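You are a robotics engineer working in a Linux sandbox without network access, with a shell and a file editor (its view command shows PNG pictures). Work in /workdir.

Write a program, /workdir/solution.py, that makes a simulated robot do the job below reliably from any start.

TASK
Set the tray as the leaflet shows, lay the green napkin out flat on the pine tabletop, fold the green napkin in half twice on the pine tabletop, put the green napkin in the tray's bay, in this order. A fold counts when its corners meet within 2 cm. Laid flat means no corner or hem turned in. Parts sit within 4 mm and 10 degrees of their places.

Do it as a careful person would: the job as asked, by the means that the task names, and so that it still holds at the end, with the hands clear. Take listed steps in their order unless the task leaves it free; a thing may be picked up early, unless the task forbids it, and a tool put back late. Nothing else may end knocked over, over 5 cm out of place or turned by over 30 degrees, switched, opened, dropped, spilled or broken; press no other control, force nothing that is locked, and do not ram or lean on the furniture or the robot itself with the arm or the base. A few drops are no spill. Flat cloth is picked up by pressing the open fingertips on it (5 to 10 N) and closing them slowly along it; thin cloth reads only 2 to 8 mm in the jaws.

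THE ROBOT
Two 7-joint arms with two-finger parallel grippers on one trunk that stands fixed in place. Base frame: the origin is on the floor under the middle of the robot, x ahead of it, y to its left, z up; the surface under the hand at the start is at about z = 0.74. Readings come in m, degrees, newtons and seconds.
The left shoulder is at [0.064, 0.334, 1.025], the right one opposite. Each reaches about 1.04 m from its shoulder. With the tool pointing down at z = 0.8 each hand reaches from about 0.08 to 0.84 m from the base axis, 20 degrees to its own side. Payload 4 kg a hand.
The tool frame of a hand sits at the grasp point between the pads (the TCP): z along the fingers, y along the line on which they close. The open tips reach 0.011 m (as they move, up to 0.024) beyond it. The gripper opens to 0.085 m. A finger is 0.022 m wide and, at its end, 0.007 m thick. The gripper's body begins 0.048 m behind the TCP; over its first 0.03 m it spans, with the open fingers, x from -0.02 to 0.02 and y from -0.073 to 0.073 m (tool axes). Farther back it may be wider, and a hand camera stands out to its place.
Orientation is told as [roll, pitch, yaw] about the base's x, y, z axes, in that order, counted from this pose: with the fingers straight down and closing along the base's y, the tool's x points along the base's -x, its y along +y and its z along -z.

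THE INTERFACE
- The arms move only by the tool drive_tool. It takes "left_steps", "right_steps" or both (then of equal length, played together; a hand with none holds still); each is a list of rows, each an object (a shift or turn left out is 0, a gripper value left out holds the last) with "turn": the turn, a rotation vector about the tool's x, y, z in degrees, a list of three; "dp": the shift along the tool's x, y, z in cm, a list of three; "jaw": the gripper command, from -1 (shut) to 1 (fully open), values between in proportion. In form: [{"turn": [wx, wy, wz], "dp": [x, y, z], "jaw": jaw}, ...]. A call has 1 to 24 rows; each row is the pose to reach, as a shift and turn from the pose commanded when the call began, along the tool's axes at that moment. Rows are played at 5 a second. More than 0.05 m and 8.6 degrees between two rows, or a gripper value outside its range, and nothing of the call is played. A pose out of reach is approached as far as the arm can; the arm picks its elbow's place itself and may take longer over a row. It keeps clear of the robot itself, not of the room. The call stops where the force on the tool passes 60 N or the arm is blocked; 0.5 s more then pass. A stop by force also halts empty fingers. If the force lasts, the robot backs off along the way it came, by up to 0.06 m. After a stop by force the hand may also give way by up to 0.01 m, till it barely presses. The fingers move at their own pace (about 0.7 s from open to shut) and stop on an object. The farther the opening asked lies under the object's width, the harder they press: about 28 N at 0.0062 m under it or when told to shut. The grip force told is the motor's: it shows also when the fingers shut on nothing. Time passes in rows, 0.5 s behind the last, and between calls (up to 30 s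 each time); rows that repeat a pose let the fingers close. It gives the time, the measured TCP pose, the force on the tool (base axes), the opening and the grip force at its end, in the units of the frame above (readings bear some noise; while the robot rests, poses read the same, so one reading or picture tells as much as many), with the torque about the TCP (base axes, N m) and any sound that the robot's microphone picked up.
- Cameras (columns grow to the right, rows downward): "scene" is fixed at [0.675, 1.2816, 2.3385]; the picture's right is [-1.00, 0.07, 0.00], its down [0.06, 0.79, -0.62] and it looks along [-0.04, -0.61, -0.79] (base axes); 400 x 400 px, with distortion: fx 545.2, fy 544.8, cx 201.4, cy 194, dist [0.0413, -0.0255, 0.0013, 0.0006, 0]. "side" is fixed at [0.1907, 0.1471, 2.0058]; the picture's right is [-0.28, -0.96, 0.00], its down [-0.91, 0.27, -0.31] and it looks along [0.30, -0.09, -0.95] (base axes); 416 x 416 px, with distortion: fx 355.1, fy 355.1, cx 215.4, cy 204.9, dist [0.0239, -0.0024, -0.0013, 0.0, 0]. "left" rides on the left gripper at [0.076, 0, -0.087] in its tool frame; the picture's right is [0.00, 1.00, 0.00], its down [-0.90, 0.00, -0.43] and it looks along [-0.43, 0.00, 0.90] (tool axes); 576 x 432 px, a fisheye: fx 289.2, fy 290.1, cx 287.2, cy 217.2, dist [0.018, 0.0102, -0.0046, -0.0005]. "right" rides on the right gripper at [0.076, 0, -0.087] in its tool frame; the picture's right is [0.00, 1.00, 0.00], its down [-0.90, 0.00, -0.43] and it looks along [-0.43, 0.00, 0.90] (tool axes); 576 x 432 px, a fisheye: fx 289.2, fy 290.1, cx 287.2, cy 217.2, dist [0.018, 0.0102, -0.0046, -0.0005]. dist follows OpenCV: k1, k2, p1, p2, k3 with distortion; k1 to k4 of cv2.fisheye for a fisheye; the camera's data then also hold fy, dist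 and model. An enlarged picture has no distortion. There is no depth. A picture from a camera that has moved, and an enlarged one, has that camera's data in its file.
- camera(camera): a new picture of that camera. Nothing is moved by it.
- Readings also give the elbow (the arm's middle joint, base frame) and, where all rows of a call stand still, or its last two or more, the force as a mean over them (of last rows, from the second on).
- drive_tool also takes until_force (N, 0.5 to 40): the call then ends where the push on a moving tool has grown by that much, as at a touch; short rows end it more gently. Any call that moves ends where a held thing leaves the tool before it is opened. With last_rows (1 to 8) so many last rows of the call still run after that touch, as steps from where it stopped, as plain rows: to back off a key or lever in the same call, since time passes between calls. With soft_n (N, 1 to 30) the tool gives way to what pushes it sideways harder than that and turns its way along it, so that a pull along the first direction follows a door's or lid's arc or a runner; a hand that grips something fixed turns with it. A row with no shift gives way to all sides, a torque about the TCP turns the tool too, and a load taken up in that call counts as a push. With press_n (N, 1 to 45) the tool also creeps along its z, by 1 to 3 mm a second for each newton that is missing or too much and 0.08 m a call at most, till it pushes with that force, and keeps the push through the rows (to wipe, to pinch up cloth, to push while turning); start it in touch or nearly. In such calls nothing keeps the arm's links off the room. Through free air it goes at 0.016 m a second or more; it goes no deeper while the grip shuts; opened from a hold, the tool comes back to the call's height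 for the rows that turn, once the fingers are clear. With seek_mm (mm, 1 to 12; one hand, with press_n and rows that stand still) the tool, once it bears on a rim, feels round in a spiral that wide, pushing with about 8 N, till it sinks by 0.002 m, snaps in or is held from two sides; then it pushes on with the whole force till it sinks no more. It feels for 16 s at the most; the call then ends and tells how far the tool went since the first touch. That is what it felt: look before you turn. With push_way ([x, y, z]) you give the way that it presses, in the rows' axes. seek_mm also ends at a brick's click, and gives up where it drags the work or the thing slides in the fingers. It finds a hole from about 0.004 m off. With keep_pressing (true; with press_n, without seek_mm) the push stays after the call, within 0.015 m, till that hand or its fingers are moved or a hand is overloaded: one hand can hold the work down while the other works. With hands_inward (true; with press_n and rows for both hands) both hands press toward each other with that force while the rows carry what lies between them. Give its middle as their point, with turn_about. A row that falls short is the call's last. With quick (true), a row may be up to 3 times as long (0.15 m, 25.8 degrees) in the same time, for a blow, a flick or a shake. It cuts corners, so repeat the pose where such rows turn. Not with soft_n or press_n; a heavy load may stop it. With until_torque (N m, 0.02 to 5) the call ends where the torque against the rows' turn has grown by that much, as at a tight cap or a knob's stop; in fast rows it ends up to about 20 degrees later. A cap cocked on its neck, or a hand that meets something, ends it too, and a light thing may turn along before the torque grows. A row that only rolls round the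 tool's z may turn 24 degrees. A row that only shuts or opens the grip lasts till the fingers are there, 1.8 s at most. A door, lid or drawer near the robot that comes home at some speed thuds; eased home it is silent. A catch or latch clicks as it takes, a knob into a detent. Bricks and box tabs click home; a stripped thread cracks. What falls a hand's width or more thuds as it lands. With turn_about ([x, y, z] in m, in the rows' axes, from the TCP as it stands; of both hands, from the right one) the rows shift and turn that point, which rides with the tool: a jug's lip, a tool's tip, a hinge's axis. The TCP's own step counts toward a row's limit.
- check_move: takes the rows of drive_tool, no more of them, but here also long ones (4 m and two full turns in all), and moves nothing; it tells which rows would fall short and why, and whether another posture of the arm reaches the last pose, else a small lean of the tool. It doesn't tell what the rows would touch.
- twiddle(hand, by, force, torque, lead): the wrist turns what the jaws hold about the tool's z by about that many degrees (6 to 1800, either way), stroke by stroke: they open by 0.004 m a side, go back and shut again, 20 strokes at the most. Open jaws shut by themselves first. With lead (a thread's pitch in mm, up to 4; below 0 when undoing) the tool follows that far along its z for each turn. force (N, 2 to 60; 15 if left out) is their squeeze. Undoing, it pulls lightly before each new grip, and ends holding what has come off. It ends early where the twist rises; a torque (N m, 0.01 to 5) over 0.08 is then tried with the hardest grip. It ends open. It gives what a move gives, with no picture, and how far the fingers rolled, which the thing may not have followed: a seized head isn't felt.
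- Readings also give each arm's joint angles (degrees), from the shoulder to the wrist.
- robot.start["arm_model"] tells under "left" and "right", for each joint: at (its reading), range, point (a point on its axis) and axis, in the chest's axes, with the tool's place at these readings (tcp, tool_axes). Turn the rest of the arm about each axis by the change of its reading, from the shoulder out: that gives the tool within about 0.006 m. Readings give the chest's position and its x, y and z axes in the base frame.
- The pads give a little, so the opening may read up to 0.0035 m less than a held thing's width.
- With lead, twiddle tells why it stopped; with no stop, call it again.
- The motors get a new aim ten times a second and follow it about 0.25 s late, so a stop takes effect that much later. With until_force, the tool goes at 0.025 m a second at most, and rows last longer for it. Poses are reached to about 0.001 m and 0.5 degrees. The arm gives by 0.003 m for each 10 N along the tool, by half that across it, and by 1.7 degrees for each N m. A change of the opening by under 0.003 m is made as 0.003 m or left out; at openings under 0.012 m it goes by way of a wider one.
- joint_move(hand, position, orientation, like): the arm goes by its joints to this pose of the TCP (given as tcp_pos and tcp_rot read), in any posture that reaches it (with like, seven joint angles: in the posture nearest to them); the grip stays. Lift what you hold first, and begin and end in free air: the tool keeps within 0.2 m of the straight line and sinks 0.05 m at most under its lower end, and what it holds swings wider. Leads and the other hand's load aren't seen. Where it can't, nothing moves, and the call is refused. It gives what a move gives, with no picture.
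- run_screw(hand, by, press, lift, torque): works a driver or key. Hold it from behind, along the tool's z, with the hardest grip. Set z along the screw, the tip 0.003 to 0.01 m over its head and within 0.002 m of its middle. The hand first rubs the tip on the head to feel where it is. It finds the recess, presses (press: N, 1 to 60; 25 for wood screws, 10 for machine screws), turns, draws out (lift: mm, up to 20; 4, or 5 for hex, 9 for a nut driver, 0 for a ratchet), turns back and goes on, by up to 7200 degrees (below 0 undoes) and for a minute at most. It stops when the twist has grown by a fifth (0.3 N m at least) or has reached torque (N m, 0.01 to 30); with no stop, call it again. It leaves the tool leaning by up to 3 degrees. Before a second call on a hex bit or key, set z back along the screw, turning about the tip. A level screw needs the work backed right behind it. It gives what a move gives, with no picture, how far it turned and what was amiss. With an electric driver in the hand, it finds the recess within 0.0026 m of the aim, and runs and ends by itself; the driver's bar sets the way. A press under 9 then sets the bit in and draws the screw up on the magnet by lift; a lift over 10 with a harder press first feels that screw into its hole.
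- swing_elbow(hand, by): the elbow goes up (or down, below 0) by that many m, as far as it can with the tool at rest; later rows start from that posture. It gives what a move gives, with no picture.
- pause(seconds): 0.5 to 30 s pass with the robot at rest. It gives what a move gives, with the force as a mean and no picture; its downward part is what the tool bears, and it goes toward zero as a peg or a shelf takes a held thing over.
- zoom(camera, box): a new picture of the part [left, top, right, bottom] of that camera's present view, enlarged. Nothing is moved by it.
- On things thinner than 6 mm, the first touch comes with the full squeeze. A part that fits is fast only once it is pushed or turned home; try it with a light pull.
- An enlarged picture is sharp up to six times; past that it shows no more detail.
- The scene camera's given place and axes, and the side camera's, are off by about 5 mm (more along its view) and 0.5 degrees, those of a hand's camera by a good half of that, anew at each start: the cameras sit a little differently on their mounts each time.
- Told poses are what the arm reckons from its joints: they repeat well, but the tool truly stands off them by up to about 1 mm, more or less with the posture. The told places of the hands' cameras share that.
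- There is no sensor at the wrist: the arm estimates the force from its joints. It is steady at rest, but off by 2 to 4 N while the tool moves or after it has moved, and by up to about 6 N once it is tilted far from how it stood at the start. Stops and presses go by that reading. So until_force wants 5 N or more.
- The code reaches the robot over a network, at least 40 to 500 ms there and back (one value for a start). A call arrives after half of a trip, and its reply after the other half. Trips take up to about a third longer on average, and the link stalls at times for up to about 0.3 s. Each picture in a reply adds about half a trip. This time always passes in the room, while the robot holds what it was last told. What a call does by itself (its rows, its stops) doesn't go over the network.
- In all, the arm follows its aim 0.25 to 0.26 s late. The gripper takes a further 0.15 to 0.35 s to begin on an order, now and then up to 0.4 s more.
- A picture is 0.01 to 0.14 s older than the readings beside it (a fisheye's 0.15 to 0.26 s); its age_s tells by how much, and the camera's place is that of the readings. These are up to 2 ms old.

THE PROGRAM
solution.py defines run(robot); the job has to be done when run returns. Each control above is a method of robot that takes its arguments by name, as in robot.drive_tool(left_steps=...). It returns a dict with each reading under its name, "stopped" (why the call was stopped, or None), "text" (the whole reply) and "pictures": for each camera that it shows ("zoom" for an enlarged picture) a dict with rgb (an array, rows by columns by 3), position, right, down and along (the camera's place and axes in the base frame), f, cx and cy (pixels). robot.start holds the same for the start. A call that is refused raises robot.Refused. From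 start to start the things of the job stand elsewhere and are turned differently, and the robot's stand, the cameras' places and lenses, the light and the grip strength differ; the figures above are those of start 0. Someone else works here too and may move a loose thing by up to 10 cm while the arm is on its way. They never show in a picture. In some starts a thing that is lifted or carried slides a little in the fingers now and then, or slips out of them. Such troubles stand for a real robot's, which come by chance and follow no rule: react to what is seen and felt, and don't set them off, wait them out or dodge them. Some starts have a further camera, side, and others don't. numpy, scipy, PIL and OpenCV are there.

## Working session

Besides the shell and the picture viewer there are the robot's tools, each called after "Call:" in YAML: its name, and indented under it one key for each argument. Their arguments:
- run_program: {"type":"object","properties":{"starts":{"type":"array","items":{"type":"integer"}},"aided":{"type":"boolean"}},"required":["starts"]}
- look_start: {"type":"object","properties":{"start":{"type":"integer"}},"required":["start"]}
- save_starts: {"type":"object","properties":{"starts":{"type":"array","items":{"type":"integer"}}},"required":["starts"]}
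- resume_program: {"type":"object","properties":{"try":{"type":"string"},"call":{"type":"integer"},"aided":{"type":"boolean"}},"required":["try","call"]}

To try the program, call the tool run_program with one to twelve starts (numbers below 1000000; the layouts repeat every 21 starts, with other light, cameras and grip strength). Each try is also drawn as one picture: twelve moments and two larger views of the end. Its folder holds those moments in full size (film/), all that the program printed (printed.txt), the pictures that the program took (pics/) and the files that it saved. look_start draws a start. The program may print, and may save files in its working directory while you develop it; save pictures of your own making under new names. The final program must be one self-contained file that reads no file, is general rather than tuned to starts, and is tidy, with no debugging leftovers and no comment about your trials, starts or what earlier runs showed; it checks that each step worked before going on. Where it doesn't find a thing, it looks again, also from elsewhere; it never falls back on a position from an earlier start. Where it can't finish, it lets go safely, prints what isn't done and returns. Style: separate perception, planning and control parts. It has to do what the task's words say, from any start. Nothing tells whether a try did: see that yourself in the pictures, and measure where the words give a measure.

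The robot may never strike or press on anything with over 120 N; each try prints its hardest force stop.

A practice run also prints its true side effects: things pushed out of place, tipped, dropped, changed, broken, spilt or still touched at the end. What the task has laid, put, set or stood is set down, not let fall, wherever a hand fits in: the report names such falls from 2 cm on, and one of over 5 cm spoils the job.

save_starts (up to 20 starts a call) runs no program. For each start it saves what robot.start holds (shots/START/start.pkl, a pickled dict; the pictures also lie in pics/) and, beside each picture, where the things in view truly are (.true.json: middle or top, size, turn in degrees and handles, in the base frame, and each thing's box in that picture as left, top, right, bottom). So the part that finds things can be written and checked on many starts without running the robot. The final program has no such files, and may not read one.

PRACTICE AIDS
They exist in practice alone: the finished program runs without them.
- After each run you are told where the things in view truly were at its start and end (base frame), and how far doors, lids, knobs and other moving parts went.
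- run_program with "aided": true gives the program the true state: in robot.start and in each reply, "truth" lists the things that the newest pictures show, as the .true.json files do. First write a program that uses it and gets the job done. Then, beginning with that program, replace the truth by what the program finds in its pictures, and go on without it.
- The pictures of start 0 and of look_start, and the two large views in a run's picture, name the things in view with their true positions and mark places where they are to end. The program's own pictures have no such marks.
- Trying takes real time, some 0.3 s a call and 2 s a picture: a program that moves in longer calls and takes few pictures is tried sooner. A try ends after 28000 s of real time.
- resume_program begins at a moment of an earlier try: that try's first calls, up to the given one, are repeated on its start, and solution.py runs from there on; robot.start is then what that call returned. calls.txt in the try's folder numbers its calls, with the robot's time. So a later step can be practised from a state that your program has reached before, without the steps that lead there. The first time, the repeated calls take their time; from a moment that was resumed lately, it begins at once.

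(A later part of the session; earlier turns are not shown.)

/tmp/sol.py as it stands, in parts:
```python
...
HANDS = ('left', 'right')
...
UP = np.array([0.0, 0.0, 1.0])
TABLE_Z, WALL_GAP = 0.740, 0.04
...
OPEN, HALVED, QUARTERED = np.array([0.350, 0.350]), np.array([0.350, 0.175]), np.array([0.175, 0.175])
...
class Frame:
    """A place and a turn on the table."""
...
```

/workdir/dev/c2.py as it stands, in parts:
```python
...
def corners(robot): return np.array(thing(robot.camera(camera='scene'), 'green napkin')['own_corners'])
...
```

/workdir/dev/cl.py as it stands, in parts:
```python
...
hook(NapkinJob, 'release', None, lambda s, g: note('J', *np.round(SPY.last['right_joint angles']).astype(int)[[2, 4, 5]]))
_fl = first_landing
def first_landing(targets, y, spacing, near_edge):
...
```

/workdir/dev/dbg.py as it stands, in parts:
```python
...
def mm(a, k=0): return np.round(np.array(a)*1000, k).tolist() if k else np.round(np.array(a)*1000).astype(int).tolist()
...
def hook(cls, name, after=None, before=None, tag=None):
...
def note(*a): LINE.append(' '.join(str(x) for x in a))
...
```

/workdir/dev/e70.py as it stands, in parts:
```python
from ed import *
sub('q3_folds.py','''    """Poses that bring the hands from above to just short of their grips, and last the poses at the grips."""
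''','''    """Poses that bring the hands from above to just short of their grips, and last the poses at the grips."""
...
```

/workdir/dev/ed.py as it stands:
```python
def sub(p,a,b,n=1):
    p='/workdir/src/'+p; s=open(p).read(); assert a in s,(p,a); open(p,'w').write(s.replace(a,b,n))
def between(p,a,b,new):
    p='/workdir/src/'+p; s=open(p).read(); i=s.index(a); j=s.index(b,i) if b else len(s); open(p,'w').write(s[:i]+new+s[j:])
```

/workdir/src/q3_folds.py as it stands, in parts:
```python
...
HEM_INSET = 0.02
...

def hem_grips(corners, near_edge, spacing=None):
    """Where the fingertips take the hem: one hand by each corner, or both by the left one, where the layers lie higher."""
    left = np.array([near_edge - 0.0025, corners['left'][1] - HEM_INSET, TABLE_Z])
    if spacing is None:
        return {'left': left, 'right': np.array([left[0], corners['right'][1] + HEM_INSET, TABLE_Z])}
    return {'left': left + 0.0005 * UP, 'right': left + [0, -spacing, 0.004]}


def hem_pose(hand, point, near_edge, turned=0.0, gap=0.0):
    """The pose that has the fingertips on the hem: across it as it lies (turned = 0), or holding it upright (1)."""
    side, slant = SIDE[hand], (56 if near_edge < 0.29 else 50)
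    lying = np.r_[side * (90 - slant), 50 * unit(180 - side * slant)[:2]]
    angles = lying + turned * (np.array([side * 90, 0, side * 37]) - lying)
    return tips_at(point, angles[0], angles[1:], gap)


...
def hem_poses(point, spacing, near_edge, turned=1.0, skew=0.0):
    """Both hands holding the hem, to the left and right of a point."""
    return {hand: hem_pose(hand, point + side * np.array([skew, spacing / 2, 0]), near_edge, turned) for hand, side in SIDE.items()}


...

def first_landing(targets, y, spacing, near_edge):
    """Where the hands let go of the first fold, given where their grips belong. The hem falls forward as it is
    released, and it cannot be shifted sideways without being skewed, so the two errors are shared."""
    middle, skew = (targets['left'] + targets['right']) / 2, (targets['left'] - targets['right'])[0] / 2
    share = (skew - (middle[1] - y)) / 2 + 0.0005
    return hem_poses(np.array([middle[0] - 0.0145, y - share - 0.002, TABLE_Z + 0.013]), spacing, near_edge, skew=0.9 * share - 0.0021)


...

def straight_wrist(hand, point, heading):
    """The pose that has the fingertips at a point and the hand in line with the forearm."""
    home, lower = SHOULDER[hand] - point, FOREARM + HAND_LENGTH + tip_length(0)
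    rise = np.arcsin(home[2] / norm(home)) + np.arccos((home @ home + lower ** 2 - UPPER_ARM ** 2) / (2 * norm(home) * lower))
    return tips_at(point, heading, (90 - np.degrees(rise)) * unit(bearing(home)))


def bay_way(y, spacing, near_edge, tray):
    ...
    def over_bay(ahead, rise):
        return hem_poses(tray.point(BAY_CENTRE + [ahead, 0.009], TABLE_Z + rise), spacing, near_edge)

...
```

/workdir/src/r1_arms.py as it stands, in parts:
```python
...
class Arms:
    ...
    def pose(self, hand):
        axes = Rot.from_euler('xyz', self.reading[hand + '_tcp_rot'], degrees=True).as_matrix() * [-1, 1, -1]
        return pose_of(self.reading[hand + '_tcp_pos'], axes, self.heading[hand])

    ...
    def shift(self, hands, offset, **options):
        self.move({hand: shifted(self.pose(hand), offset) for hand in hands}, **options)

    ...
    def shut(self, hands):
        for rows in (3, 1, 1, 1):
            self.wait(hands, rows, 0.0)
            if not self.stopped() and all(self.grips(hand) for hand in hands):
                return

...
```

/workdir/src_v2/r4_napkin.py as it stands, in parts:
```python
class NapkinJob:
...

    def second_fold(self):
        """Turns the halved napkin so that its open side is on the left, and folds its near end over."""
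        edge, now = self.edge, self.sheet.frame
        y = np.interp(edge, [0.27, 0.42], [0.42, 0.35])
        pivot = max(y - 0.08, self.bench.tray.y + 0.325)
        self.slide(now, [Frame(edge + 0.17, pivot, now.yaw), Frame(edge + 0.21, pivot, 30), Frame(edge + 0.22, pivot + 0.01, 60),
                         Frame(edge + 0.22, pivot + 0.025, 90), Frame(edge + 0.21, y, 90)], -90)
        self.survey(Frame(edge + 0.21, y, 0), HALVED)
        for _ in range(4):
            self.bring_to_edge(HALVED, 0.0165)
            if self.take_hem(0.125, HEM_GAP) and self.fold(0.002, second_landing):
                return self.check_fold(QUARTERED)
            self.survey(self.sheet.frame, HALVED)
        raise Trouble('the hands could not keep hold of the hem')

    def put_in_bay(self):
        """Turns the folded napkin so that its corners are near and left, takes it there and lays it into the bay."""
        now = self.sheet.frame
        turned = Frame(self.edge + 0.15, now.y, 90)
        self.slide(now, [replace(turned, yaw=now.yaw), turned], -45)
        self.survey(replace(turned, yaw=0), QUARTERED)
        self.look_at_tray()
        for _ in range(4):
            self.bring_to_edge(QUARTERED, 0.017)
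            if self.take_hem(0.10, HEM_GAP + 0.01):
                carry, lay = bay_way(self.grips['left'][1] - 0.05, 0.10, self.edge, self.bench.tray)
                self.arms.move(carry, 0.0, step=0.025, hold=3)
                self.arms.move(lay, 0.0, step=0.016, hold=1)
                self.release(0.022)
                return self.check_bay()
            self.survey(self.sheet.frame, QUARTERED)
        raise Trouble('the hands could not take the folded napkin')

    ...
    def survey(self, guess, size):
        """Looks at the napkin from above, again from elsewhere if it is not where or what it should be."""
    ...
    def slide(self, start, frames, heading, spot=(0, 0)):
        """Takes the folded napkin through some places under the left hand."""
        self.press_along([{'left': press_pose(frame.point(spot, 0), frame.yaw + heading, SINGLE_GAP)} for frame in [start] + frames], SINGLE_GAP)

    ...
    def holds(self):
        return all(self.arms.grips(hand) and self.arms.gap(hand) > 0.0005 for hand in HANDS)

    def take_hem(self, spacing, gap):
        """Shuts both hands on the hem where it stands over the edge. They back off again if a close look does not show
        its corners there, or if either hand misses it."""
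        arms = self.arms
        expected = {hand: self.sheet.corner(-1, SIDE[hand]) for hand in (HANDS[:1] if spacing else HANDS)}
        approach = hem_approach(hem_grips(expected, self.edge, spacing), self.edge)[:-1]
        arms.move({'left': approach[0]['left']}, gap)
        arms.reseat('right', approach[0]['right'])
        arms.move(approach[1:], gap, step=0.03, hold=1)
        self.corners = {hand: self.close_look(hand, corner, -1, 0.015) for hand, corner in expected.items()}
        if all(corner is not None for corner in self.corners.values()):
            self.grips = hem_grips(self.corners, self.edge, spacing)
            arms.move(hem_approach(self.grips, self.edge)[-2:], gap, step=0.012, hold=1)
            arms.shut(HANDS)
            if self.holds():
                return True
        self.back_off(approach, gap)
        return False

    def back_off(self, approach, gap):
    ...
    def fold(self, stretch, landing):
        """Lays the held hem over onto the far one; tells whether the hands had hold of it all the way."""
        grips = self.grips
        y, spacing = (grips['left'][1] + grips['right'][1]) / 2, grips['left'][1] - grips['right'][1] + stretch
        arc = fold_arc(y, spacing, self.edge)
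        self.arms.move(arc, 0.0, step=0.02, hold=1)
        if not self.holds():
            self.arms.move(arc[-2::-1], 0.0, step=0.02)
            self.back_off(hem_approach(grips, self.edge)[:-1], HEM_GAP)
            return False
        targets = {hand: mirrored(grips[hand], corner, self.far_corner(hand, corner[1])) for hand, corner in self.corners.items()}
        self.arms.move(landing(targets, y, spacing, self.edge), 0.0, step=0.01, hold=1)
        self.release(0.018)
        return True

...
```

```bash
cd /workdir/dev; cat > e71.py <<'EOF'
from ed import *
between('q3_folds.py','def hem_grips','def hem_pose(','''def hem_grips(corners, near_edge, spacing=None):
    """Where the fingertips take the hem: one hand by each corner, or both by the right one. Toward a fold, the layers lie higher."""
    right = np.array([near_edge - 0.0025, corners['right'][1] + HEM_INSET, TABLE_Z])
    if spacing is None:
        return {'left': np.array([right[0], corners['left'][1] - HEM_INSET, TABLE_Z]), 'right': right}
    return {'left': right + [0, spacing, 0.004], 'right': right + 0.0005 * UP}


''')
between('q3_folds.py','def first_landing','def straight_wrist','''def first_landing(targets, spacing, near_edge):
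    """Where the hands let go of the first fold, given where their grips belong. The hem falls forward as it is
    released, and the napkin, which is not quite square, is left its slant."""
    middle, skew = (targets['left'] + targets['right']) / 2, (targets['left'] - targets['right'])[0] / 2
    return hem_poses(np.r_[middle[:2] + [-0.0145, 0.005], TABLE_Z + 0.013], spacing, near_edge, skew=skew + 0.0045)


def second_landing(targets, spacing, near_edge):
    """The same for the second fold, where all corners lie by the right hand."""
    return hem_poses(np.r_[targets['right'][:2] + [-0.012, 0.002 + spacing / 2], TABLE_Z + 0.017], spacing, near_edge)


''')
sub('q3_folds.py','[ahead, 0.009]','[ahead, -0.009]')
between('r4_napkin.py','    def second_fold','        self.survey(Frame(edge + 0.21, y, 0), HALVED)','''    def second_fold(self):
        """Turns the halved napkin so that its open side is on the right, and folds its near end over."""
        edge, now = self.edge, self.sheet.frame
        y = np.interp(edge, [0.27, 0.42], [0.40, 0.35])
        pivot = min(y + 0.02, self.bench.tray.y + 0.59)
        self.slide(now, [Frame(edge + 0.17, pivot, now.yaw), Frame(edge + 0.21, pivot, -30), Frame(edge + 0.22, pivot, -60),
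                         Frame(edge + 0.22, (pivot + y) / 2, -90), Frame(edge + 0.21, y, -90)], 90)
''')
sub('r4_napkin.py','take_hem(0.125,','take_hem(0.13,')
sub('r4_napkin.py','near and left, takes','near and right, takes')
sub('r4_napkin.py','''        turned = Frame(self.edge + 0.15, now.y, 90)
        self.slide(now, [replace(turned, yaw=now.yaw), turned], -45)
''','''        turned = Frame(self.edge + 0.15, np.interp(self.edge, [0.27, 0.42], [0.43, 0.37]), -90)
        self.slide(now, [replace(turned, yaw=now.yaw), turned], 45)
''')
sub('r4_napkin.py','HANDS[:1] if spacing','HANDS[1:] if spacing')
sub('r4_napkin.py','landing(targets, y, spacing, self.edge)','landing(targets, spacing, self.edge)')
sub('r4_napkin.py','''            arms.shut(HANDS)
            if self.holds():
                return True
''','''            arms.shut(HANDS)
            arms.shift(HANDS, [-0.004, 0, 0], gap=0.0)
            if self.holds():
                arms.shift(HANDS, 0.010 * UP, gap=0.0, step=0.005)
                return True
''')
s=open('cl.py').read(); s=s[:s.index('_fl = first_landing')]+'''hook(Arms, 'shut', lambda s, r, b, h: len(h) == 2 and note('F', *[round(SPY.last[k+'_force'][0]) for k in h]))
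_fl = first_landing
def first_landing(targets, spacing, near_edge):
    y = (SPY.arms.pose('left')[1]+SPY.arms.pose('right')[1])/2; q = _fl(targets, spacing, near_edge)
    note('FL dy', mm((targets['left'][1]+targets['right'][1])/2-y, 1), 'sk', mm((targets['left']-targets['right'])[0]/2, 1), 'cy', mm((q['left'][1]+q['right'][1])/2-y, 1), 'cs', mm((q['left']-q['right'])[0]/2, 1)); return q
'''
open('cl.py','w').write(s)
EOF
python e71.py; cd ..; python dev/mock.py dbg.py cl.py notray.py | tail -5 | cut -c1-250; dev/build.sh dev/dbg.py dev/cl.py dev/notray.py
```

```text
lay_flat k0 E116 | S [190, 240] 20 [350, 350] rag 0 ov [34, -85] E290 | S [210, 350] 0 [350, 350] rag 0 ov [-35, -35] t16 n17
first_fold k2 E233 | S [161, 350] 0 [350, 350] rag 0 ov [14, 14] cnr -14 cnr -14 F 0 0 hem [2.0, 2.0]  cnr 245 cnr 245 FL dy 0.0 sk 0.0 cy 5.0 cs 4.5 J 53 -20 76 E401 | S [160, 350] 0 [175, 350] rag 0 ov [-73, -73] t57 n49
second_fold k8 E226 | S [210, 367] 0 [350, 175] rag 0 ov [-35, -35] E168 | S [158, 367] 0 [350, 175] rag 0 ov [17, 17] cnr -17 F 0 0 hem [2.0, 2.0]  cnr 245 J 53 -20 76 E344 | S [160, 367] 0 [175, 175] rag 0 ov [-73, -73] t105 n83
put_in_bay k13 E202 | S [150, 390] 0 [175, 175] rag 0 ov [-62, -62] E166 | S [70, 390] 0 [175, 175] rag 0 ov [17, 17] cnr -17 F 0 0 hem [2.0, 2.0]  J 53 -20 76 t163 n123
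end t 163.70000000000005 cpu 5 elbow y -0.249
2101 solution.py
```

Call:
run_program:
  starts: [2141,2142,2143,2144,2145,2146,2147,2148,2149,2150,2152,2154]
  aided: true

```text
start 2141: the program ran to its end; ended at 344 s after 142 calls; force stops 0; side effects: none; picture: runs/046_start2141/film.png
truly, at the start (base frame, m): copper cup middle [0.573, -0.331, 0.76], turned 1.0 degrees; copper cup middle [0.757, -0.292, 0.76], turned -137.0 degrees; salt shaker middle [0.609, -0.273, 0.769], turned -99.0 degrees; pepper shaker middle [0.381, -0.467, 0.769], turned -22.0 degrees; mini white pumpkin middle [0.546, -0.43, 0.76], turned 47.0 degrees; mini orange pumpkin middle [0.444, -0.281, 0.761], turned -120.0 degrees; thanks card middle [0.668, -0.37, 0.776], turned -96.0 degrees; votive candle middle [0.453, -0.359, 0.774], turned 74.0 degrees; votive candle middle [0.379, -0.393, 0.774], turned -136.0 degrees; green napkin middle [0.499, 0.213, 0.74], its own corners [[0.297, 0.371, 0.735], [0.344, 0.021, 0.741], [0.692, 0.062, 0.741], [0.645, 0.411, 0.741]], 100% lying open; pine tabletop top [0.64, 0.05, 0.74], turned -90.0 degrees; tray's bay top [0.484, -0.12, 0.748], turned -90.0 degrees; guest tray middle [0.545, -0.12, 0.753], turned -90.0 degrees; card block middle [0.668, -0.37, 0.748], turned -96.0 degrees; tray leaflet middle [0.84, 0.008, 0.873], turned -89.0 degrees
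truly, at the end (base frame, m): copper cup middle [0.573, -0.331, 0.76], turned 1.0 degrees; copper cup middle [0.757, -0.292, 0.76], turned -137.0 degrees; salt shaker middle [0.609, -0.273, 0.769], turned -99.0 degrees; pepper shaker middle [0.381, -0.467, 0.769], turned -22.0 degrees; mini white pumpkin middle [0.546, -0.43, 0.76], turned 47.0 degrees; mini orange pumpkin middle [0.444, -0.281, 0.761], turned -120.0 degrees; thanks card middle [0.668, -0.37, 0.776], turned -96.0 degrees; votive candle middle [0.453, -0.359, 0.774], turned 74.0 degrees; votive candle middle [0.379, -0.393, 0.774], turned -136.0 degrees; green napkin middle [0.492, -0.112, 0.754], its own corners [[0.399, -0.174, 0.749], [0.414, -0.202, 0.749], [0.397, -0.189, 0.749], [0.451, -0.065, 0.748]], 28% lying open; pine tabletop top [0.64, 0.05, 0.74], turned -90.0 degrees; tray's bay top [0.484, -0.12, 0.748], turned -90.0 degrees; guest tray middle [0.545, -0.12, 0.753], turned -90.0 degrees; card block middle [0.668, -0.37, 0.748], turned -96.0 degrees; tray leaflet middle [0.84, 0.008, 0.873], turned -89.0 degrees

start 2142: the program ran to its end; ended at 243 s after 119 calls; force stops 0; side effects: none; picture: runs/046_start2142/film.png
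truly, at the start (base frame, m): copper cup middle [0.554, -0.364, 0.76], turned -65.0 degrees; copper cup middle [0.787, -0.336, 0.76], turned 67.0 degrees; salt shaker middle [0.378, -0.365, 0.769], turned -26.0 degrees; pepper shaker middle [0.375, -0.511, 0.769], turned -60.0 degrees; mini white pumpkin middle [0.466, -0.447, 0.76], turned -93.0 degrees; mini orange pumpkin middle [0.437, -0.367, 0.761], turned -81.0 degrees; thanks card middle [0.695, -0.387, 0.776], turned -85.0 degrees; votive candle middle [0.483, -0.529, 0.774], turned 29.0 degrees; votive candle middle [0.536, -0.445, 0.774], turned 42.0 degrees; green napkin middle [0.523, 0.171, 0.74], its own corners [[0.335, 0.346, 0.741], [0.351, -0.007, 0.741], [0.702, 0.003, 0.741], [0.686, 0.355, 0.741]], 100% lying open; pine tabletop top [0.64, 0.0, 0.74], turned -90.0 degrees; tray's bay top [0.484, -0.17, 0.748], turned -90.0 degrees; guest tray middle [0.545, -0.17, 0.753], turned -90.0 degrees; card block middle [0.695, -0.387, 0.748], turned -85.0 degrees
truly, at the end (base frame, m): copper cup middle [0.554, -0.364, 0.76], turned -65.0 degrees; copper cup middle [0.787, -0.336, 0.76], turned 67.0 degrees; salt shaker middle [0.378, -0.365, 0.769], turned -26.0 degrees; pepper shaker middle [0.375, -0.511, 0.769], turned -60.0 degrees; mini white pumpkin middle [0.466, -0.447, 0.76], turned -93.0 degrees; mini orange pumpkin middle [0.437, -0.367, 0.761], turned -81.0 degrees; thanks card middle [0.695, -0.387, 0.776], turned -85.0 degrees; votive candle middle [0.483, -0.529, 0.774], turned 29.0 degrees; votive candle middle [0.536, -0.445, 0.774], turned 42.0 degrees; green napkin middle [0.473, 0.337, 0.742], its own corners [[0.659, 0.269, 0.742], [0.311, 0.245, 0.741], [0.307, 0.239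, 0.739], [0.657, 0.279, 0.741]], 52% lying open; pine tabletop top [0.64, 0.0, 0.74], turned -90.0 degrees; tray's bay top [0.484, -0.17, 0.748], turned -90.0 degrees; guest tray middle [0.545, -0.17, 0.753], turned -90.0 degrees; tray leaflet middle [0.849, -0.05, 0.873], turned -90.0 degrees; card block middle [0.695, -0.387, 0.748], turned -85.0 degrees

start 2143: the program ran to its end; ended at 264 s after 134 calls; force stops 0; side effects: none; picture: runs/046_start2143/film.png
truly, at the start (base frame, m): copper cup middle [0.538, -0.326, 0.76], turned -163.0 degrees; copper cup middle [0.67, -0.309, 0.76], turned -92.0 degrees; salt shaker middle [0.78, -0.417, 0.769], turned 62.0 degrees; pepper shaker middle [0.64, -0.226, 0.769], turned -43.0 degrees; mini white pumpkin middle [0.563, -0.245, 0.76], turned 74.0 degrees; mini orange pumpkin middle [0.453, -0.255, 0.761], turned -104.0 degrees; thanks card middle [0.784, -0.289, 0.776], turned -87.0 degrees; votive candle middle [0.454, -0.333, 0.774], turned 83.0 degrees; votive candle middle [0.469, -0.428, 0.774], turned 79.0 degrees; green napkin middle [0.61, 0.215, 0.741], its own corners [[0.467, 0.428, 0.741], [0.403, 0.08, 0.741], [0.747, 0.048, 0.781], [0.81, 0.354, 0.744]], 100% lying open; pine tabletop top [0.69, 0.1, 0.74], turned -90.0 degrees; tray's bay top [0.534, -0.07, 0.748], turned -90.0 degrees; guest tray middle [0.595, -0.07, 0.753], turned -90.0 degrees; card block middle [0.784, -0.289, 0.748], turned -87.0 degrees
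truly, at the end (base frame, m): copper cup middle [0.538, -0.326, 0.76], turned -163.0 degrees; copper cup middle [0.67, -0.309, 0.76], turned -92.0 degrees; salt shaker middle [0.78, -0.417, 0.769], turned 62.0 degrees; pepper shaker middle [0.64, -0.226, 0.769], turned -43.0 degrees; mini white pumpkin middle [0.563, -0.245, 0.76], turned 74.0 degrees; mini orange pumpkin middle [0.453, -0.255, 0.761], turned -104.0 degrees; thanks card middle [0.784, -0.289, 0.776], turned -87.0 degrees; votive candle middle [0.454, -0.333, 0.774], turned 83.0 degrees; votive candle middle [0.469, -0.428, 0.774], turned 79.0 degrees; green napkin middle [0.507, 0.325, 0.74], its own corners [[0.689, 0.254, 0.741], [0.347, 0.237, 0.732], [0.364, 0.239, 0.721], [0.688, 0.26, 0.741]], 49% lying open; pine tabletop top [0.69, 0.1, 0.74], turned -90.0 degrees; tray's bay top [0.534, -0.07, 0.748], turned -90.0 degrees; guest tray middle [0.595, -0.07, 0.753], turned -90.0 degrees; card block middle [0.784, -0.289, 0.748], turned -87.0 degrees; tray leaflet middle [0.895, 0.105, 0.873], turned -90.0 degrees

start 2144: the program ran to its end; ended at 329 s after 168 calls; force stops 0; side effects: none; picture: runs/046_start2144/film.png
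truly, at the start (base frame, m): copper cup middle [0.647, -0.184, 0.76], turned 45.0 degrees; copper cup middle [0.679, -0.368, 0.76], turned 62.0 degrees; salt shaker middle [0.57, -0.277, 0.769], turned -19.0 degrees; pepper shaker middle [0.683, -0.275, 0.769], turned 87.0 degrees; mini white pumpkin middle [0.494, -0.308, 0.76], turned -145.0 degrees; mini orange pumpkin middle [0.513, -0.183, 0.761], turned -105.0 degrees; thanks card middle [0.868, -0.248, 0.776], turned -101.0 degrees; votive candle middle [0.728, -0.221, 0.774], turned -90.0 degrees; votive candle middle [0.491, -0.39, 0.774], turned -114.0 degrees; green napkin middle [0.645, 0.318, 0.74], its own corners [[0.477, 0.512, 0.741], [0.455, 0.16, 0.741], [0.805, 0.132, 0.741], [0.827, 0.484, 0.741]], 100% lying open; pine tabletop top [0.74, 0.15, 0.74], turned -90.0 degrees; tray's bay top [0.584, -0.02, 0.748], turned -90.0 degrees; guest tray middle [0.645, -0.02, 0.753], turned -90.0 degrees
truly, at the end (base frame, m): copper cup middle [0.647, -0.184, 0.76], turned 45.0 degrees; copper cup middle [0.679, -0.368, 0.76], turned 62.0 degrees; salt shaker middle [0.57, -0.277, 0.769], turned -19.0 degrees; pepper shaker middle [0.683, -0.275, 0.769], turned 87.0 degrees; mini white pumpkin middle [0.494, -0.308, 0.76], turned -145.0 degrees; mini orange pumpkin middle [0.513, -0.183, 0.761], turned -105.0 degrees; thanks card middle [0.868, -0.248, 0.776], turned -101.0 degrees; votive candle middle [0.728, -0.221, 0.774], turned -90.0 degrees; votive candle middle [0.491, -0.39, 0.774], turned -114.0 degrees; green napkin middle [0.586, 0.001, 0.756], its own corners [[0.496, -0.075, 0.749], [0.501, -0.1, 0.75], [0.603, 0.046, 0.76], [0.547, 0.013, 0.748]], 27% lying open; pine tabletop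 top [0.74, 0.15, 0.74], turned -90.0 degrees; tray's bay top [0.584, -0.02, 0.748], turned -90.0 degrees; guest tray middle [0.645, -0.02, 0.753], turned -90.0 degrees; card block middle [0.868, -0.248, 0.748], turned -101.0 degrees; tray leaflet middle [0.949, 0.1, 0.873], turned -90.0 degrees

start 2145: the program ran to its end; ended at 344 s after 157 calls; force stops 0; side effects: none; picture: runs/046_start2145/film.png
truly, at the start (base frame, m): copper cup middle [0.64, -0.374, 0.76], turned 73.0 degrees; copper cup middle [0.725, -0.388, 0.76], turned -166.0 degrees; salt shaker middle [0.552, -0.313, 0.769], turned 109.0 degrees; pepper shaker middle [0.511, -0.373, 0.769], turned -161.0 degrees; mini white pumpkin middle [0.642, -0.237, 0.76], turned 88.0 degrees; mini orange pumpkin middle [0.547, -0.222, 0.761], turned -93.0 degrees; thanks card middle [0.737, -0.262, 0.776], turned -110.0 degrees; votive candle middle [0.476, -0.278, 0.774], turned -119.0 degrees; votive candle middle [0.967, -0.247, 0.774], turned -9.0 degrees; green napkin middle [0.589, 0.268, 0.74], its own corners [[0.392, 0.416, 0.713], [0.443, 0.069, 0.741], [0.789, 0.125, 0.741], [0.726, 0.473, 0.741]], 100% lying open; pine tabletop top [0.74, 0.1, 0.74], turned -90.0 degrees; tray's bay top [0.584, -0.07, 0.748], turned -90.0 degrees; card block middle [0.737, -0.262, 0.748], turned -110.0 degrees; guest tray middle [0.645, -0.07, 0.753], turned -90.0 degrees
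truly, at the end (base frame, m): copper cup middle [0.64, -0.374, 0.76], turned 73.0 degrees; copper cup middle [0.725, -0.388, 0.76], turned -166.0 degrees; salt shaker middle [0.552, -0.313, 0.769], turned 109.0 degrees; pepper shaker middle [0.511, -0.373, 0.769], turned -161.0 degrees; mini white pumpkin middle [0.642, -0.237, 0.76], turned 88.0 degrees; mini orange pumpkin middle [0.547, -0.222, 0.761], turned -93.0 degrees; thanks card middle [0.737, -0.262, 0.776], turned -110.0 degrees; votive candle middle [0.476, -0.278, 0.774], turned -119.0 degrees; votive candle middle [0.967, -0.247, 0.774], turned -9.0 degrees; green napkin middle [0.589, -0.072, 0.752], its own corners [[0.495, -0.135, 0.75], [0.513, -0.154, 0.749], [0.503, -0.148, 0.749], [0.494, -0.137, 0.749]], 27% lying open; pine tabletop top [0.74, 0.1, 0.74], turned -90.0 degrees; tray's bay top [0.584, -0.07, 0.748], turned -90.0 degrees; guest tray middle [0.645, -0.07, 0.753], turned -90.0 degrees; card block middle [0.737, -0.262, 0.748], turned -110.0 degrees; tray leaflet middle [0.943, 0.053, 0.873], turned -89.0 degrees

start 2146: the program ran to its end; ended at 248 s after 121 calls; force stops 0; side effects: none; picture: runs/046_start2146/film.png
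truly, at the start (base frame, m): copper cup middle [0.613, -0.301, 0.76], turned -59.0 degrees; copper cup middle [0.857, -0.32, 0.76], turned -33.0 degrees; salt shaker middle [0.444, -0.464, 0.769], turned 171.0 degrees; pepper shaker middle [0.366, -0.33, 0.769], turned 50.0 degrees; mini white pumpkin middle [0.547, -0.476, 0.76], turned -44.0 degrees; mini orange pumpkin middle [0.486, -0.309, 0.761], turned -113.0 degrees; thanks card middle [0.756, -0.336, 0.776], turned -69.0 degrees; votive candle middle [0.707, -0.45, 0.774], turned -124.0 degrees; votive candle middle [0.622, -0.435, 0.774], turned -94.0 degrees; green napkin middle [0.51, 0.252, 0.74], its own corners [[0.333, 0.439, 0.741], [0.328, 0.085, 0.741], [0.678, 0.073, 0.741], [0.684, 0.426, 0.741]], 100% lying open; pine tabletop top [0.64, 0.05, 0.74], turned -90.0 degrees; tray's bay top [0.484, -0.12, 0.748], turned -90.0 degrees; guest tray middle [0.545, -0.12, 0.753], turned -90.0 degrees; card block middle [0.756, -0.336, 0.748], turned -69.0 degrees; tray leaflet middle [0.841, 0.002, 0.873], turned -91.0 degrees
truly, at the end (base frame, m): copper cup middle [0.613, -0.301, 0.76], turned -59.0 degrees; copper cup middle [0.857, -0.32, 0.76], turned -33.0 degrees; salt shaker middle [0.444, -0.464, 0.769], turned 171.0 degrees; pepper shaker middle [0.366, -0.33, 0.769], turned 50.0 degrees; mini white pumpkin middle [0.547, -0.476, 0.76], turned -44.0 degrees; mini orange pumpkin middle [0.486, -0.309, 0.761], turned -113.0 degrees; thanks card middle [0.756, -0.336, 0.776], turned -69.0 degrees; votive candle middle [0.707, -0.45, 0.774], turned -124.0 degrees; votive candle middle [0.622, -0.435, 0.774], turned -94.0 degrees; green napkin middle [0.467, 0.342, 0.741], its own corners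 [[0.653, 0.283, 0.741], [0.309, 0.239, 0.743], [0.307, 0.235, 0.738], [0.655, 0.295, 0.741]], 51% lying open; pine tabletop top [0.64, 0.05, 0.74], turned -90.0 degrees; tray's bay top [0.484, -0.12, 0.748], turned -90.0 degrees; guest tray middle [0.545, -0.12, 0.753], turned -90.0 degrees; tray leaflet middle [0.841, 0.002, 0.873], turned -91.0 degrees; card block middle [0.756, -0.336, 0.748], turned -69.0 degrees

start 2147: the program ran to its end; ended at 316 s after 157 calls; force stops 0; side effects: none; picture: runs/046_start2147/film.png
truly, at the start (base frame, m): copper cup middle [0.712, -0.355, 0.76], turned -81.0 degrees; copper cup middle [0.793, -0.421, 0.76], turned 95.0 degrees; salt shaker middle [0.677, -0.426, 0.769], turned -126.0 degrees; pepper shaker middle [0.543, -0.456, 0.769], turned -40.0 degrees; mini white pumpkin middle [0.515, -0.228, 0.76], turned 24.0 degrees; mini orange pumpkin middle [0.641, -0.225, 0.761], turned -86.0 degrees; thanks card middle [0.873, -0.305, 0.776], turned -56.0 degrees; votive candle middle [0.583, -0.39, 0.774], turned -141.0 degrees; votive candle middle [0.726, -0.225, 0.774], turned -30.0 degrees; green napkin middle [0.58, 0.286, 0.739], its own corners [[0.398, 0.392, 0.675], [0.472, 0.062, 0.741], [0.802, 0.182, 0.741], [0.675, 0.512, 0.741]], 100% lying open; pine tabletop top [0.74, 0.1, 0.74], turned -90.0 degrees; tray's bay top [0.584, -0.07, 0.748], turned -90.0 degrees; guest tray middle [0.645, -0.07, 0.753], turned -90.0 degrees
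truly, at the end (base frame, m): copper cup middle [0.712, -0.355, 0.76], turned -81.0 degrees; copper cup middle [0.793, -0.421, 0.76], turned 95.0 degrees; salt shaker middle [0.677, -0.426, 0.769], turned -126.0 degrees; pepper shaker middle [0.543, -0.456, 0.769], turned -40.0 degrees; mini white pumpkin middle [0.515, -0.228, 0.76], turned 24.0 degrees; mini orange pumpkin middle [0.641, -0.225, 0.761], turned -86.0 degrees; thanks card middle [0.873, -0.305, 0.776], turned -56.0 degrees; votive candle middle [0.583, -0.39, 0.774], turned -141.0 degrees; votive candle middle [0.726, -0.225, 0.774], turned -30.0 degrees; green napkin middle [0.582, -0.07, 0.751], its own corners [[0.49, -0.145, 0.75], [0.505, -0.149, 0.751], [0.496, -0.143, 0.751], [0.487, -0.146, 0.749]], 27% lying open; pine tabletop top [0.74, 0.1, 0.74], turned -90.0 degrees; tray's bay top [0.584, -0.07, 0.748], turned -90.0 degrees; guest tray middle [0.645, -0.07, 0.753], turned -90.0 degrees; tray leaflet middle [0.949, 0.05, 0.873], turned -90.0 degrees; card block middle [0.873, -0.305, 0.748], turned -56.0 degrees

start 2148: the program ran to its end; ended at 390 s after 182 calls; force stops 0; side effects: none; picture: runs/046_start2148/film.png
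truly, at the start (base frame, m): copper cup middle [0.66, -0.411, 0.76], turned -131.0 degrees; copper cup middle [0.553, -0.497, 0.76], turned 47.0 degrees; salt shaker middle [0.793, -0.544, 0.769], turned 108.0 degrees; pepper shaker middle [0.464, -0.417, 0.769], turned -148.0 degrees; mini white pumpkin middle [0.59, -0.368, 0.76], turned -173.0 degrees; mini orange pumpkin middle [0.424, -0.343, 0.761], turned -82.0 degrees; thanks card middle [0.772, -0.424, 0.776], turned -93.0 degrees; votive candle middle [0.665, -0.321, 0.774], turned 179.0 degrees; votive candle middle [0.652, -0.487, 0.774], turned 19.0 degrees; green napkin middle [0.556, 0.203, 0.74], its own corners [[0.462, 0.442, 0.741], [0.347, 0.117, 0.703], [0.645, -0.026, 0.741], [0.782, 0.299, 0.741]], 100% lying open; pine tabletop top [0.69, 0.0, 0.74], turned -90.0 degrees; tray's bay top [0.534, -0.17, 0.748], turned -90.0 degrees; guest tray middle [0.595, -0.17, 0.753], turned -90.0 degrees; card block middle [0.772, -0.424, 0.748], turned -93.0 degrees
truly, at the end (base frame, m): copper cup middle [0.66, -0.411, 0.76], turned -131.0 degrees; copper cup middle [0.553, -0.497, 0.76], turned 47.0 degrees; salt shaker middle [0.793, -0.544, 0.769], turned 108.0 degrees; pepper shaker middle [0.464, -0.417, 0.769], turned -148.0 degrees; mini white pumpkin middle [0.59, -0.368, 0.76], turned -173.0 degrees; mini orange pumpkin middle [0.424, -0.343, 0.761], turned -82.0 degrees; thanks card middle [0.772, -0.424, 0.776], turned -93.0 degrees; votive candle middle [0.665, -0.321, 0.774], turned 179.0 degrees; votive candle middle [0.652, -0.487, 0.774], turned 19.0 degrees; green napkin middle [0.534, -0.158, 0.754], its own corners [[0.45, -0.235, 0.749], [0.454, -0.249, 0.749], [0.447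, -0.237, 0.75], [0.508, -0.139, 0.748]], 26% lying open; pine tabletop top [0.69, 0.0, 0.74], turned -90.0 degrees; tray's bay top [0.534, -0.17, 0.748], turned -90.0 degrees; guest tray middle [0.595, -0.17, 0.753], turned -90.0 degrees; tray leaflet middle [0.899, -0.05, 0.873], turned -90.0 degrees

start 2149: the program ran to its end; ended at 312 s after 147 calls; force stops 0; side effects: none; picture: runs/046_start2149/film.png
truly, at the start (base frame, m): copper cup middle [0.383, -0.336, 0.76], turned -115.0 degrees; copper cup middle [0.587, -0.254, 0.76], turned 168.0 degrees; salt shaker middle [0.516, -0.291, 0.769], turned 90.0 degrees; pepper shaker middle [0.454, -0.352, 0.769], turned -86.0 degrees; mini white pumpkin middle [0.367, -0.241, 0.76], turned 33.0 degrees; mini orange pumpkin middle [0.459, -0.267, 0.761], turned -92.0 degrees; thanks card middle [0.703, -0.28, 0.776], turned -91.0 degrees; votive candle middle [0.804, -0.21, 0.774], turned 124.0 degrees; votive candle middle [0.613, -0.352, 0.774], turned 24.0 degrees; green napkin middle [0.524, 0.246, 0.74], its own corners [[0.307, 0.384, 0.741], [0.387, 0.04, 0.748], [0.73, 0.113, 0.741], [0.65, 0.457, 0.741]], 100% lying open; pine tabletop top [0.64, 0.1, 0.74], turned -90.0 degrees; tray's bay top [0.484, -0.07, 0.748], turned -90.0 degrees; guest tray middle [0.545, -0.07, 0.753], turned -90.0 degrees; card block middle [0.703, -0.28, 0.748], turned -91.0 degrees; tray leaflet middle [0.849, 0.05, 0.873], turned -90.0 degrees
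truly, at the end (base frame, m): copper cup middle [0.383, -0.336, 0.76], turned -115.0 degrees; copper cup middle [0.587, -0.254, 0.76], turned 168.0 degrees; salt shaker middle [0.516, -0.291, 0.769], turned 90.0 degrees; pepper shaker middle [0.454, -0.352, 0.769], turned -86.0 degrees; mini white pumpkin middle [0.367, -0.241, 0.76], turned 33.0 degrees; mini orange pumpkin middle [0.459, -0.267, 0.761], turned -92.0 degrees; thanks card middle [0.703, -0.28, 0.776], turned -91.0 degrees; votive candle middle [0.804, -0.21, 0.774], turned 124.0 degrees; votive candle middle [0.613, -0.352, 0.774], turned 24.0 degrees; green napkin middle [0.501, -0.06, 0.761], its own corners [[0.408, -0.129, 0.75], [0.509, -0.029, 0.755], [0.404, -0.124, 0.75], [0.399, -0.13, 0.749]], 25% lying open; pine tabletop top [0.64, 0.1, 0.74], turned -90.0 degrees; tray's bay top [0.488, -0.06, 0.748], turned -93.0 degrees; guest tray middle [0.549, -0.063, 0.753], turned -93.0 degrees; card block middle [0.703, -0.28, 0.748], turned -91.0 degrees; tray leaflet middle [0.849, 0.05, 0.873], turned -90.0 degrees

start 2150: the program ran to its end; ended at 411 s after 188 calls; force stops 0; side effects: none; picture: runs/046_start2150/film.png
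truly, at the start (base frame, m): copper cup middle [0.456, -0.463, 0.76], turned 3.0 degrees; copper cup middle [0.443, -0.585, 0.76], turned 118.0 degrees; salt shaker middle [0.392, -0.513, 0.769], turned -170.0 degrees; pepper shaker middle [0.395, -0.378, 0.769], turned 76.0 degrees; mini white pumpkin middle [0.674, -0.585, 0.76], turned -112.0 degrees; mini orange pumpkin middle [0.477, -0.396, 0.761], turned -92.0 degrees; thanks card middle [0.758, -0.47, 0.776], turned -112.0 degrees; votive candle middle [0.84, -0.532, 0.774], turned 131.0 degrees; votive candle middle [0.58, -0.418, 0.774], turned -136.0 degrees; green napkin middle [0.551, 0.112, 0.74], its own corners [[0.465, 0.354, 0.741], [0.347, 0.034, 0.695], [0.631, -0.104, 0.763], [0.778, 0.198, 0.741]], 100% lying open; pine tabletop top [0.69, -0.05, 0.74], turned -90.0 degrees; tray's bay top [0.534, -0.22, 0.748], turned -90.0 degrees; card block middle [0.758, -0.47, 0.748], turned -112.0 degrees; guest tray middle [0.595, -0.22, 0.753], turned -90.0 degrees
truly, at the end (base frame, m): copper cup middle [0.456, -0.463, 0.76], turned 3.0 degrees; copper cup middle [0.443, -0.585, 0.76], turned 118.0 degrees; salt shaker middle [0.392, -0.513, 0.769], turned -170.0 degrees; pepper shaker middle [0.395, -0.378, 0.769], turned 76.0 degrees; mini white pumpkin middle [0.674, -0.585, 0.76], turned -112.0 degrees; mini orange pumpkin middle [0.477, -0.396, 0.761], turned -92.0 degrees; thanks card middle [0.758, -0.47, 0.776], turned -112.0 degrees; votive candle middle [0.84, -0.532, 0.774], turned 131.0 degrees; votive candle middle [0.58, -0.418, 0.774], turned -136.0 degrees; green napkin middle [0.44, 0.381, 0.744], its own corners [[0.354, 0.303, 0.739], [0.36, 0.294, 0.744], [0.363, 0.308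, 0.757], [0.358, 0.304, 0.739]], 26% lying open; pine tabletop top [0.69, -0.05, 0.74], turned -90.0 degrees; tray's bay top [0.534, -0.22, 0.748], turned -90.0 degrees; guest tray middle [0.595, -0.22, 0.753], turned -90.0 degrees; tray leaflet middle [0.893, -0.151, 0.873], turned -90.0 degrees

start 2152: the program ran to its end; ended at 331 s after 148 calls; force stops 0; side effects: none; picture: runs/046_start2152/film.png
truly, at the start (base frame, m): copper cup middle [0.397, -0.331, 0.76], turned 167.0 degrees; copper cup middle [0.792, -0.293, 0.76], turned 160.0 degrees; salt shaker middle [0.331, -0.376, 0.769], turned 50.0 degrees; pepper shaker middle [0.354, -0.221, 0.769], turned -115.0 degrees; mini white pumpkin middle [0.669, -0.36, 0.76], turned -26.0 degrees; mini orange pumpkin middle [0.487, -0.212, 0.761], turned -82.0 degrees; thanks card middle [0.693, -0.256, 0.776], turned -82.0 degrees; votive candle middle [0.567, -0.215, 0.774], turned -94.0 degrees; votive candle middle [0.424, -0.267, 0.774], turned -180.0 degrees; green napkin middle [0.455, 0.393, 0.74], its own corners [[0.33, 0.617, 0.741], [0.246, 0.276, 0.719], [0.573, 0.177, 0.741], [0.666, 0.518, 0.741]], 100% lying open; pine tabletop top [0.59, 0.15, 0.74], turned -90.0 degrees; tray's bay top [0.434, -0.02, 0.748], turned -90.0 degrees; guest tray middle [0.495, -0.02, 0.753], turned -90.0 degrees; tray leaflet middle [0.793, 0.101, 0.873], turned -91.0 degrees; card block middle [0.693, -0.256, 0.748], turned -82.0 degrees
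truly, at the end (base frame, m): copper cup middle [0.397, -0.331, 0.76], turned 167.0 degrees; copper cup middle [0.792, -0.293, 0.76], turned 160.0 degrees; salt shaker middle [0.331, -0.376, 0.769], turned 50.0 degrees; pepper shaker middle [0.354, -0.221, 0.769], turned -115.0 degrees; mini white pumpkin middle [0.669, -0.36, 0.76], turned -26.0 degrees; mini orange pumpkin middle [0.487, -0.212, 0.761], turned -82.0 degrees; thanks card middle [0.693, -0.256, 0.776], turned -82.0 degrees; votive candle middle [0.567, -0.215, 0.774], turned -94.0 degrees; votive candle middle [0.424, -0.267, 0.774], turned -180.0 degrees; green napkin middle [0.431, -0.022, 0.752], its own corners [[0.346, -0.098, 0.75], [0.354, -0.106, 0.75], [0.353, -0.103, 0.751], [0.343, -0.099, 0.749]], 26% lying open; pine tabletop top [0.59, 0.15, 0.74], turned -90.0 degrees; tray's bay top [0.434, -0.02, 0.748], turned -90.0 degrees; guest tray middle [0.495, -0.02, 0.753], turned -90.0 degrees; card block middle [0.693, -0.256, 0.748], turned -82.0 degrees; tray leaflet middle [0.793, 0.101, 0.873], turned -91.0 degrees

start 2154: the program ran to its end; ended at 339 s after 149 calls; force stops 0; side effects: none; picture: runs/046_start2154/film.png
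truly, at the start (base frame, m): copper cup middle [0.52, -0.454, 0.76], turned -143.0 degrees; copper cup middle [0.72, -0.371, 0.76], turned -10.0 degrees; salt shaker middle [0.535, -0.534, 0.769], turned 126.0 degrees; pepper shaker middle [0.333, -0.546, 0.769], turned -28.0 degrees; mini white pumpkin middle [0.335, -0.467, 0.76], turned 98.0 degrees; mini orange pumpkin middle [0.428, -0.431, 0.761], turned -106.0 degrees; thanks card middle [0.657, -0.466, 0.776], turned -90.0 degrees; votive candle middle [0.443, -0.577, 0.774], turned 81.0 degrees; votive candle middle [0.351, -0.399, 0.774], turned 75.0 degrees; green napkin middle [0.473, 0.181, 0.74], its own corners [[0.312, 0.381, 0.741], [0.277, 0.03, 0.741], [0.625, -0.012, 0.741], [0.661, 0.339, 0.741]], 100% lying open; pine tabletop top [0.59, -0.05, 0.74], turned -90.0 degrees; tray's bay top [0.434, -0.22, 0.748], turned -90.0 degrees; tray leaflet middle [0.799, -0.1, 0.873], turned -90.0 degrees; guest tray middle [0.495, -0.22, 0.753], turned -90.0 degrees; card block middle [0.657, -0.466, 0.748], turned -90.0 degrees
truly, at the end (base frame, m): copper cup middle [0.52, -0.454, 0.76], turned -143.0 degrees; copper cup middle [0.72, -0.371, 0.76], turned -10.0 degrees; salt shaker middle [0.535, -0.534, 0.769], turned 126.0 degrees; pepper shaker middle [0.333, -0.546, 0.769], turned -28.0 degrees; mini white pumpkin middle [0.335, -0.467, 0.76], turned 98.0 degrees; mini orange pumpkin middle [0.428, -0.431, 0.761], turned -106.0 degrees; thanks card middle [0.657, -0.466, 0.776], turned -90.0 degrees; votive candle middle [0.443, -0.577, 0.774], turned 81.0 degrees; votive candle middle [0.351, -0.399, 0.774], turned 75.0 degrees; green napkin middle [0.444, -0.222, 0.754], its own corners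 [[0.351, -0.296, 0.75], [0.37, -0.298, 0.751], [0.358, -0.289, 0.751], [0.351, -0.295, 0.749]], 27% lying open; pine tabletop top [0.59, -0.05, 0.74], turned -90.0 degrees; tray's bay top [0.434, -0.22, 0.748], turned -90.0 degrees; guest tray middle [0.495, -0.22, 0.753], turned -90.0 degrees; tray leaflet middle [0.799, -0.1, 0.873], turned -90.0 degrees
```

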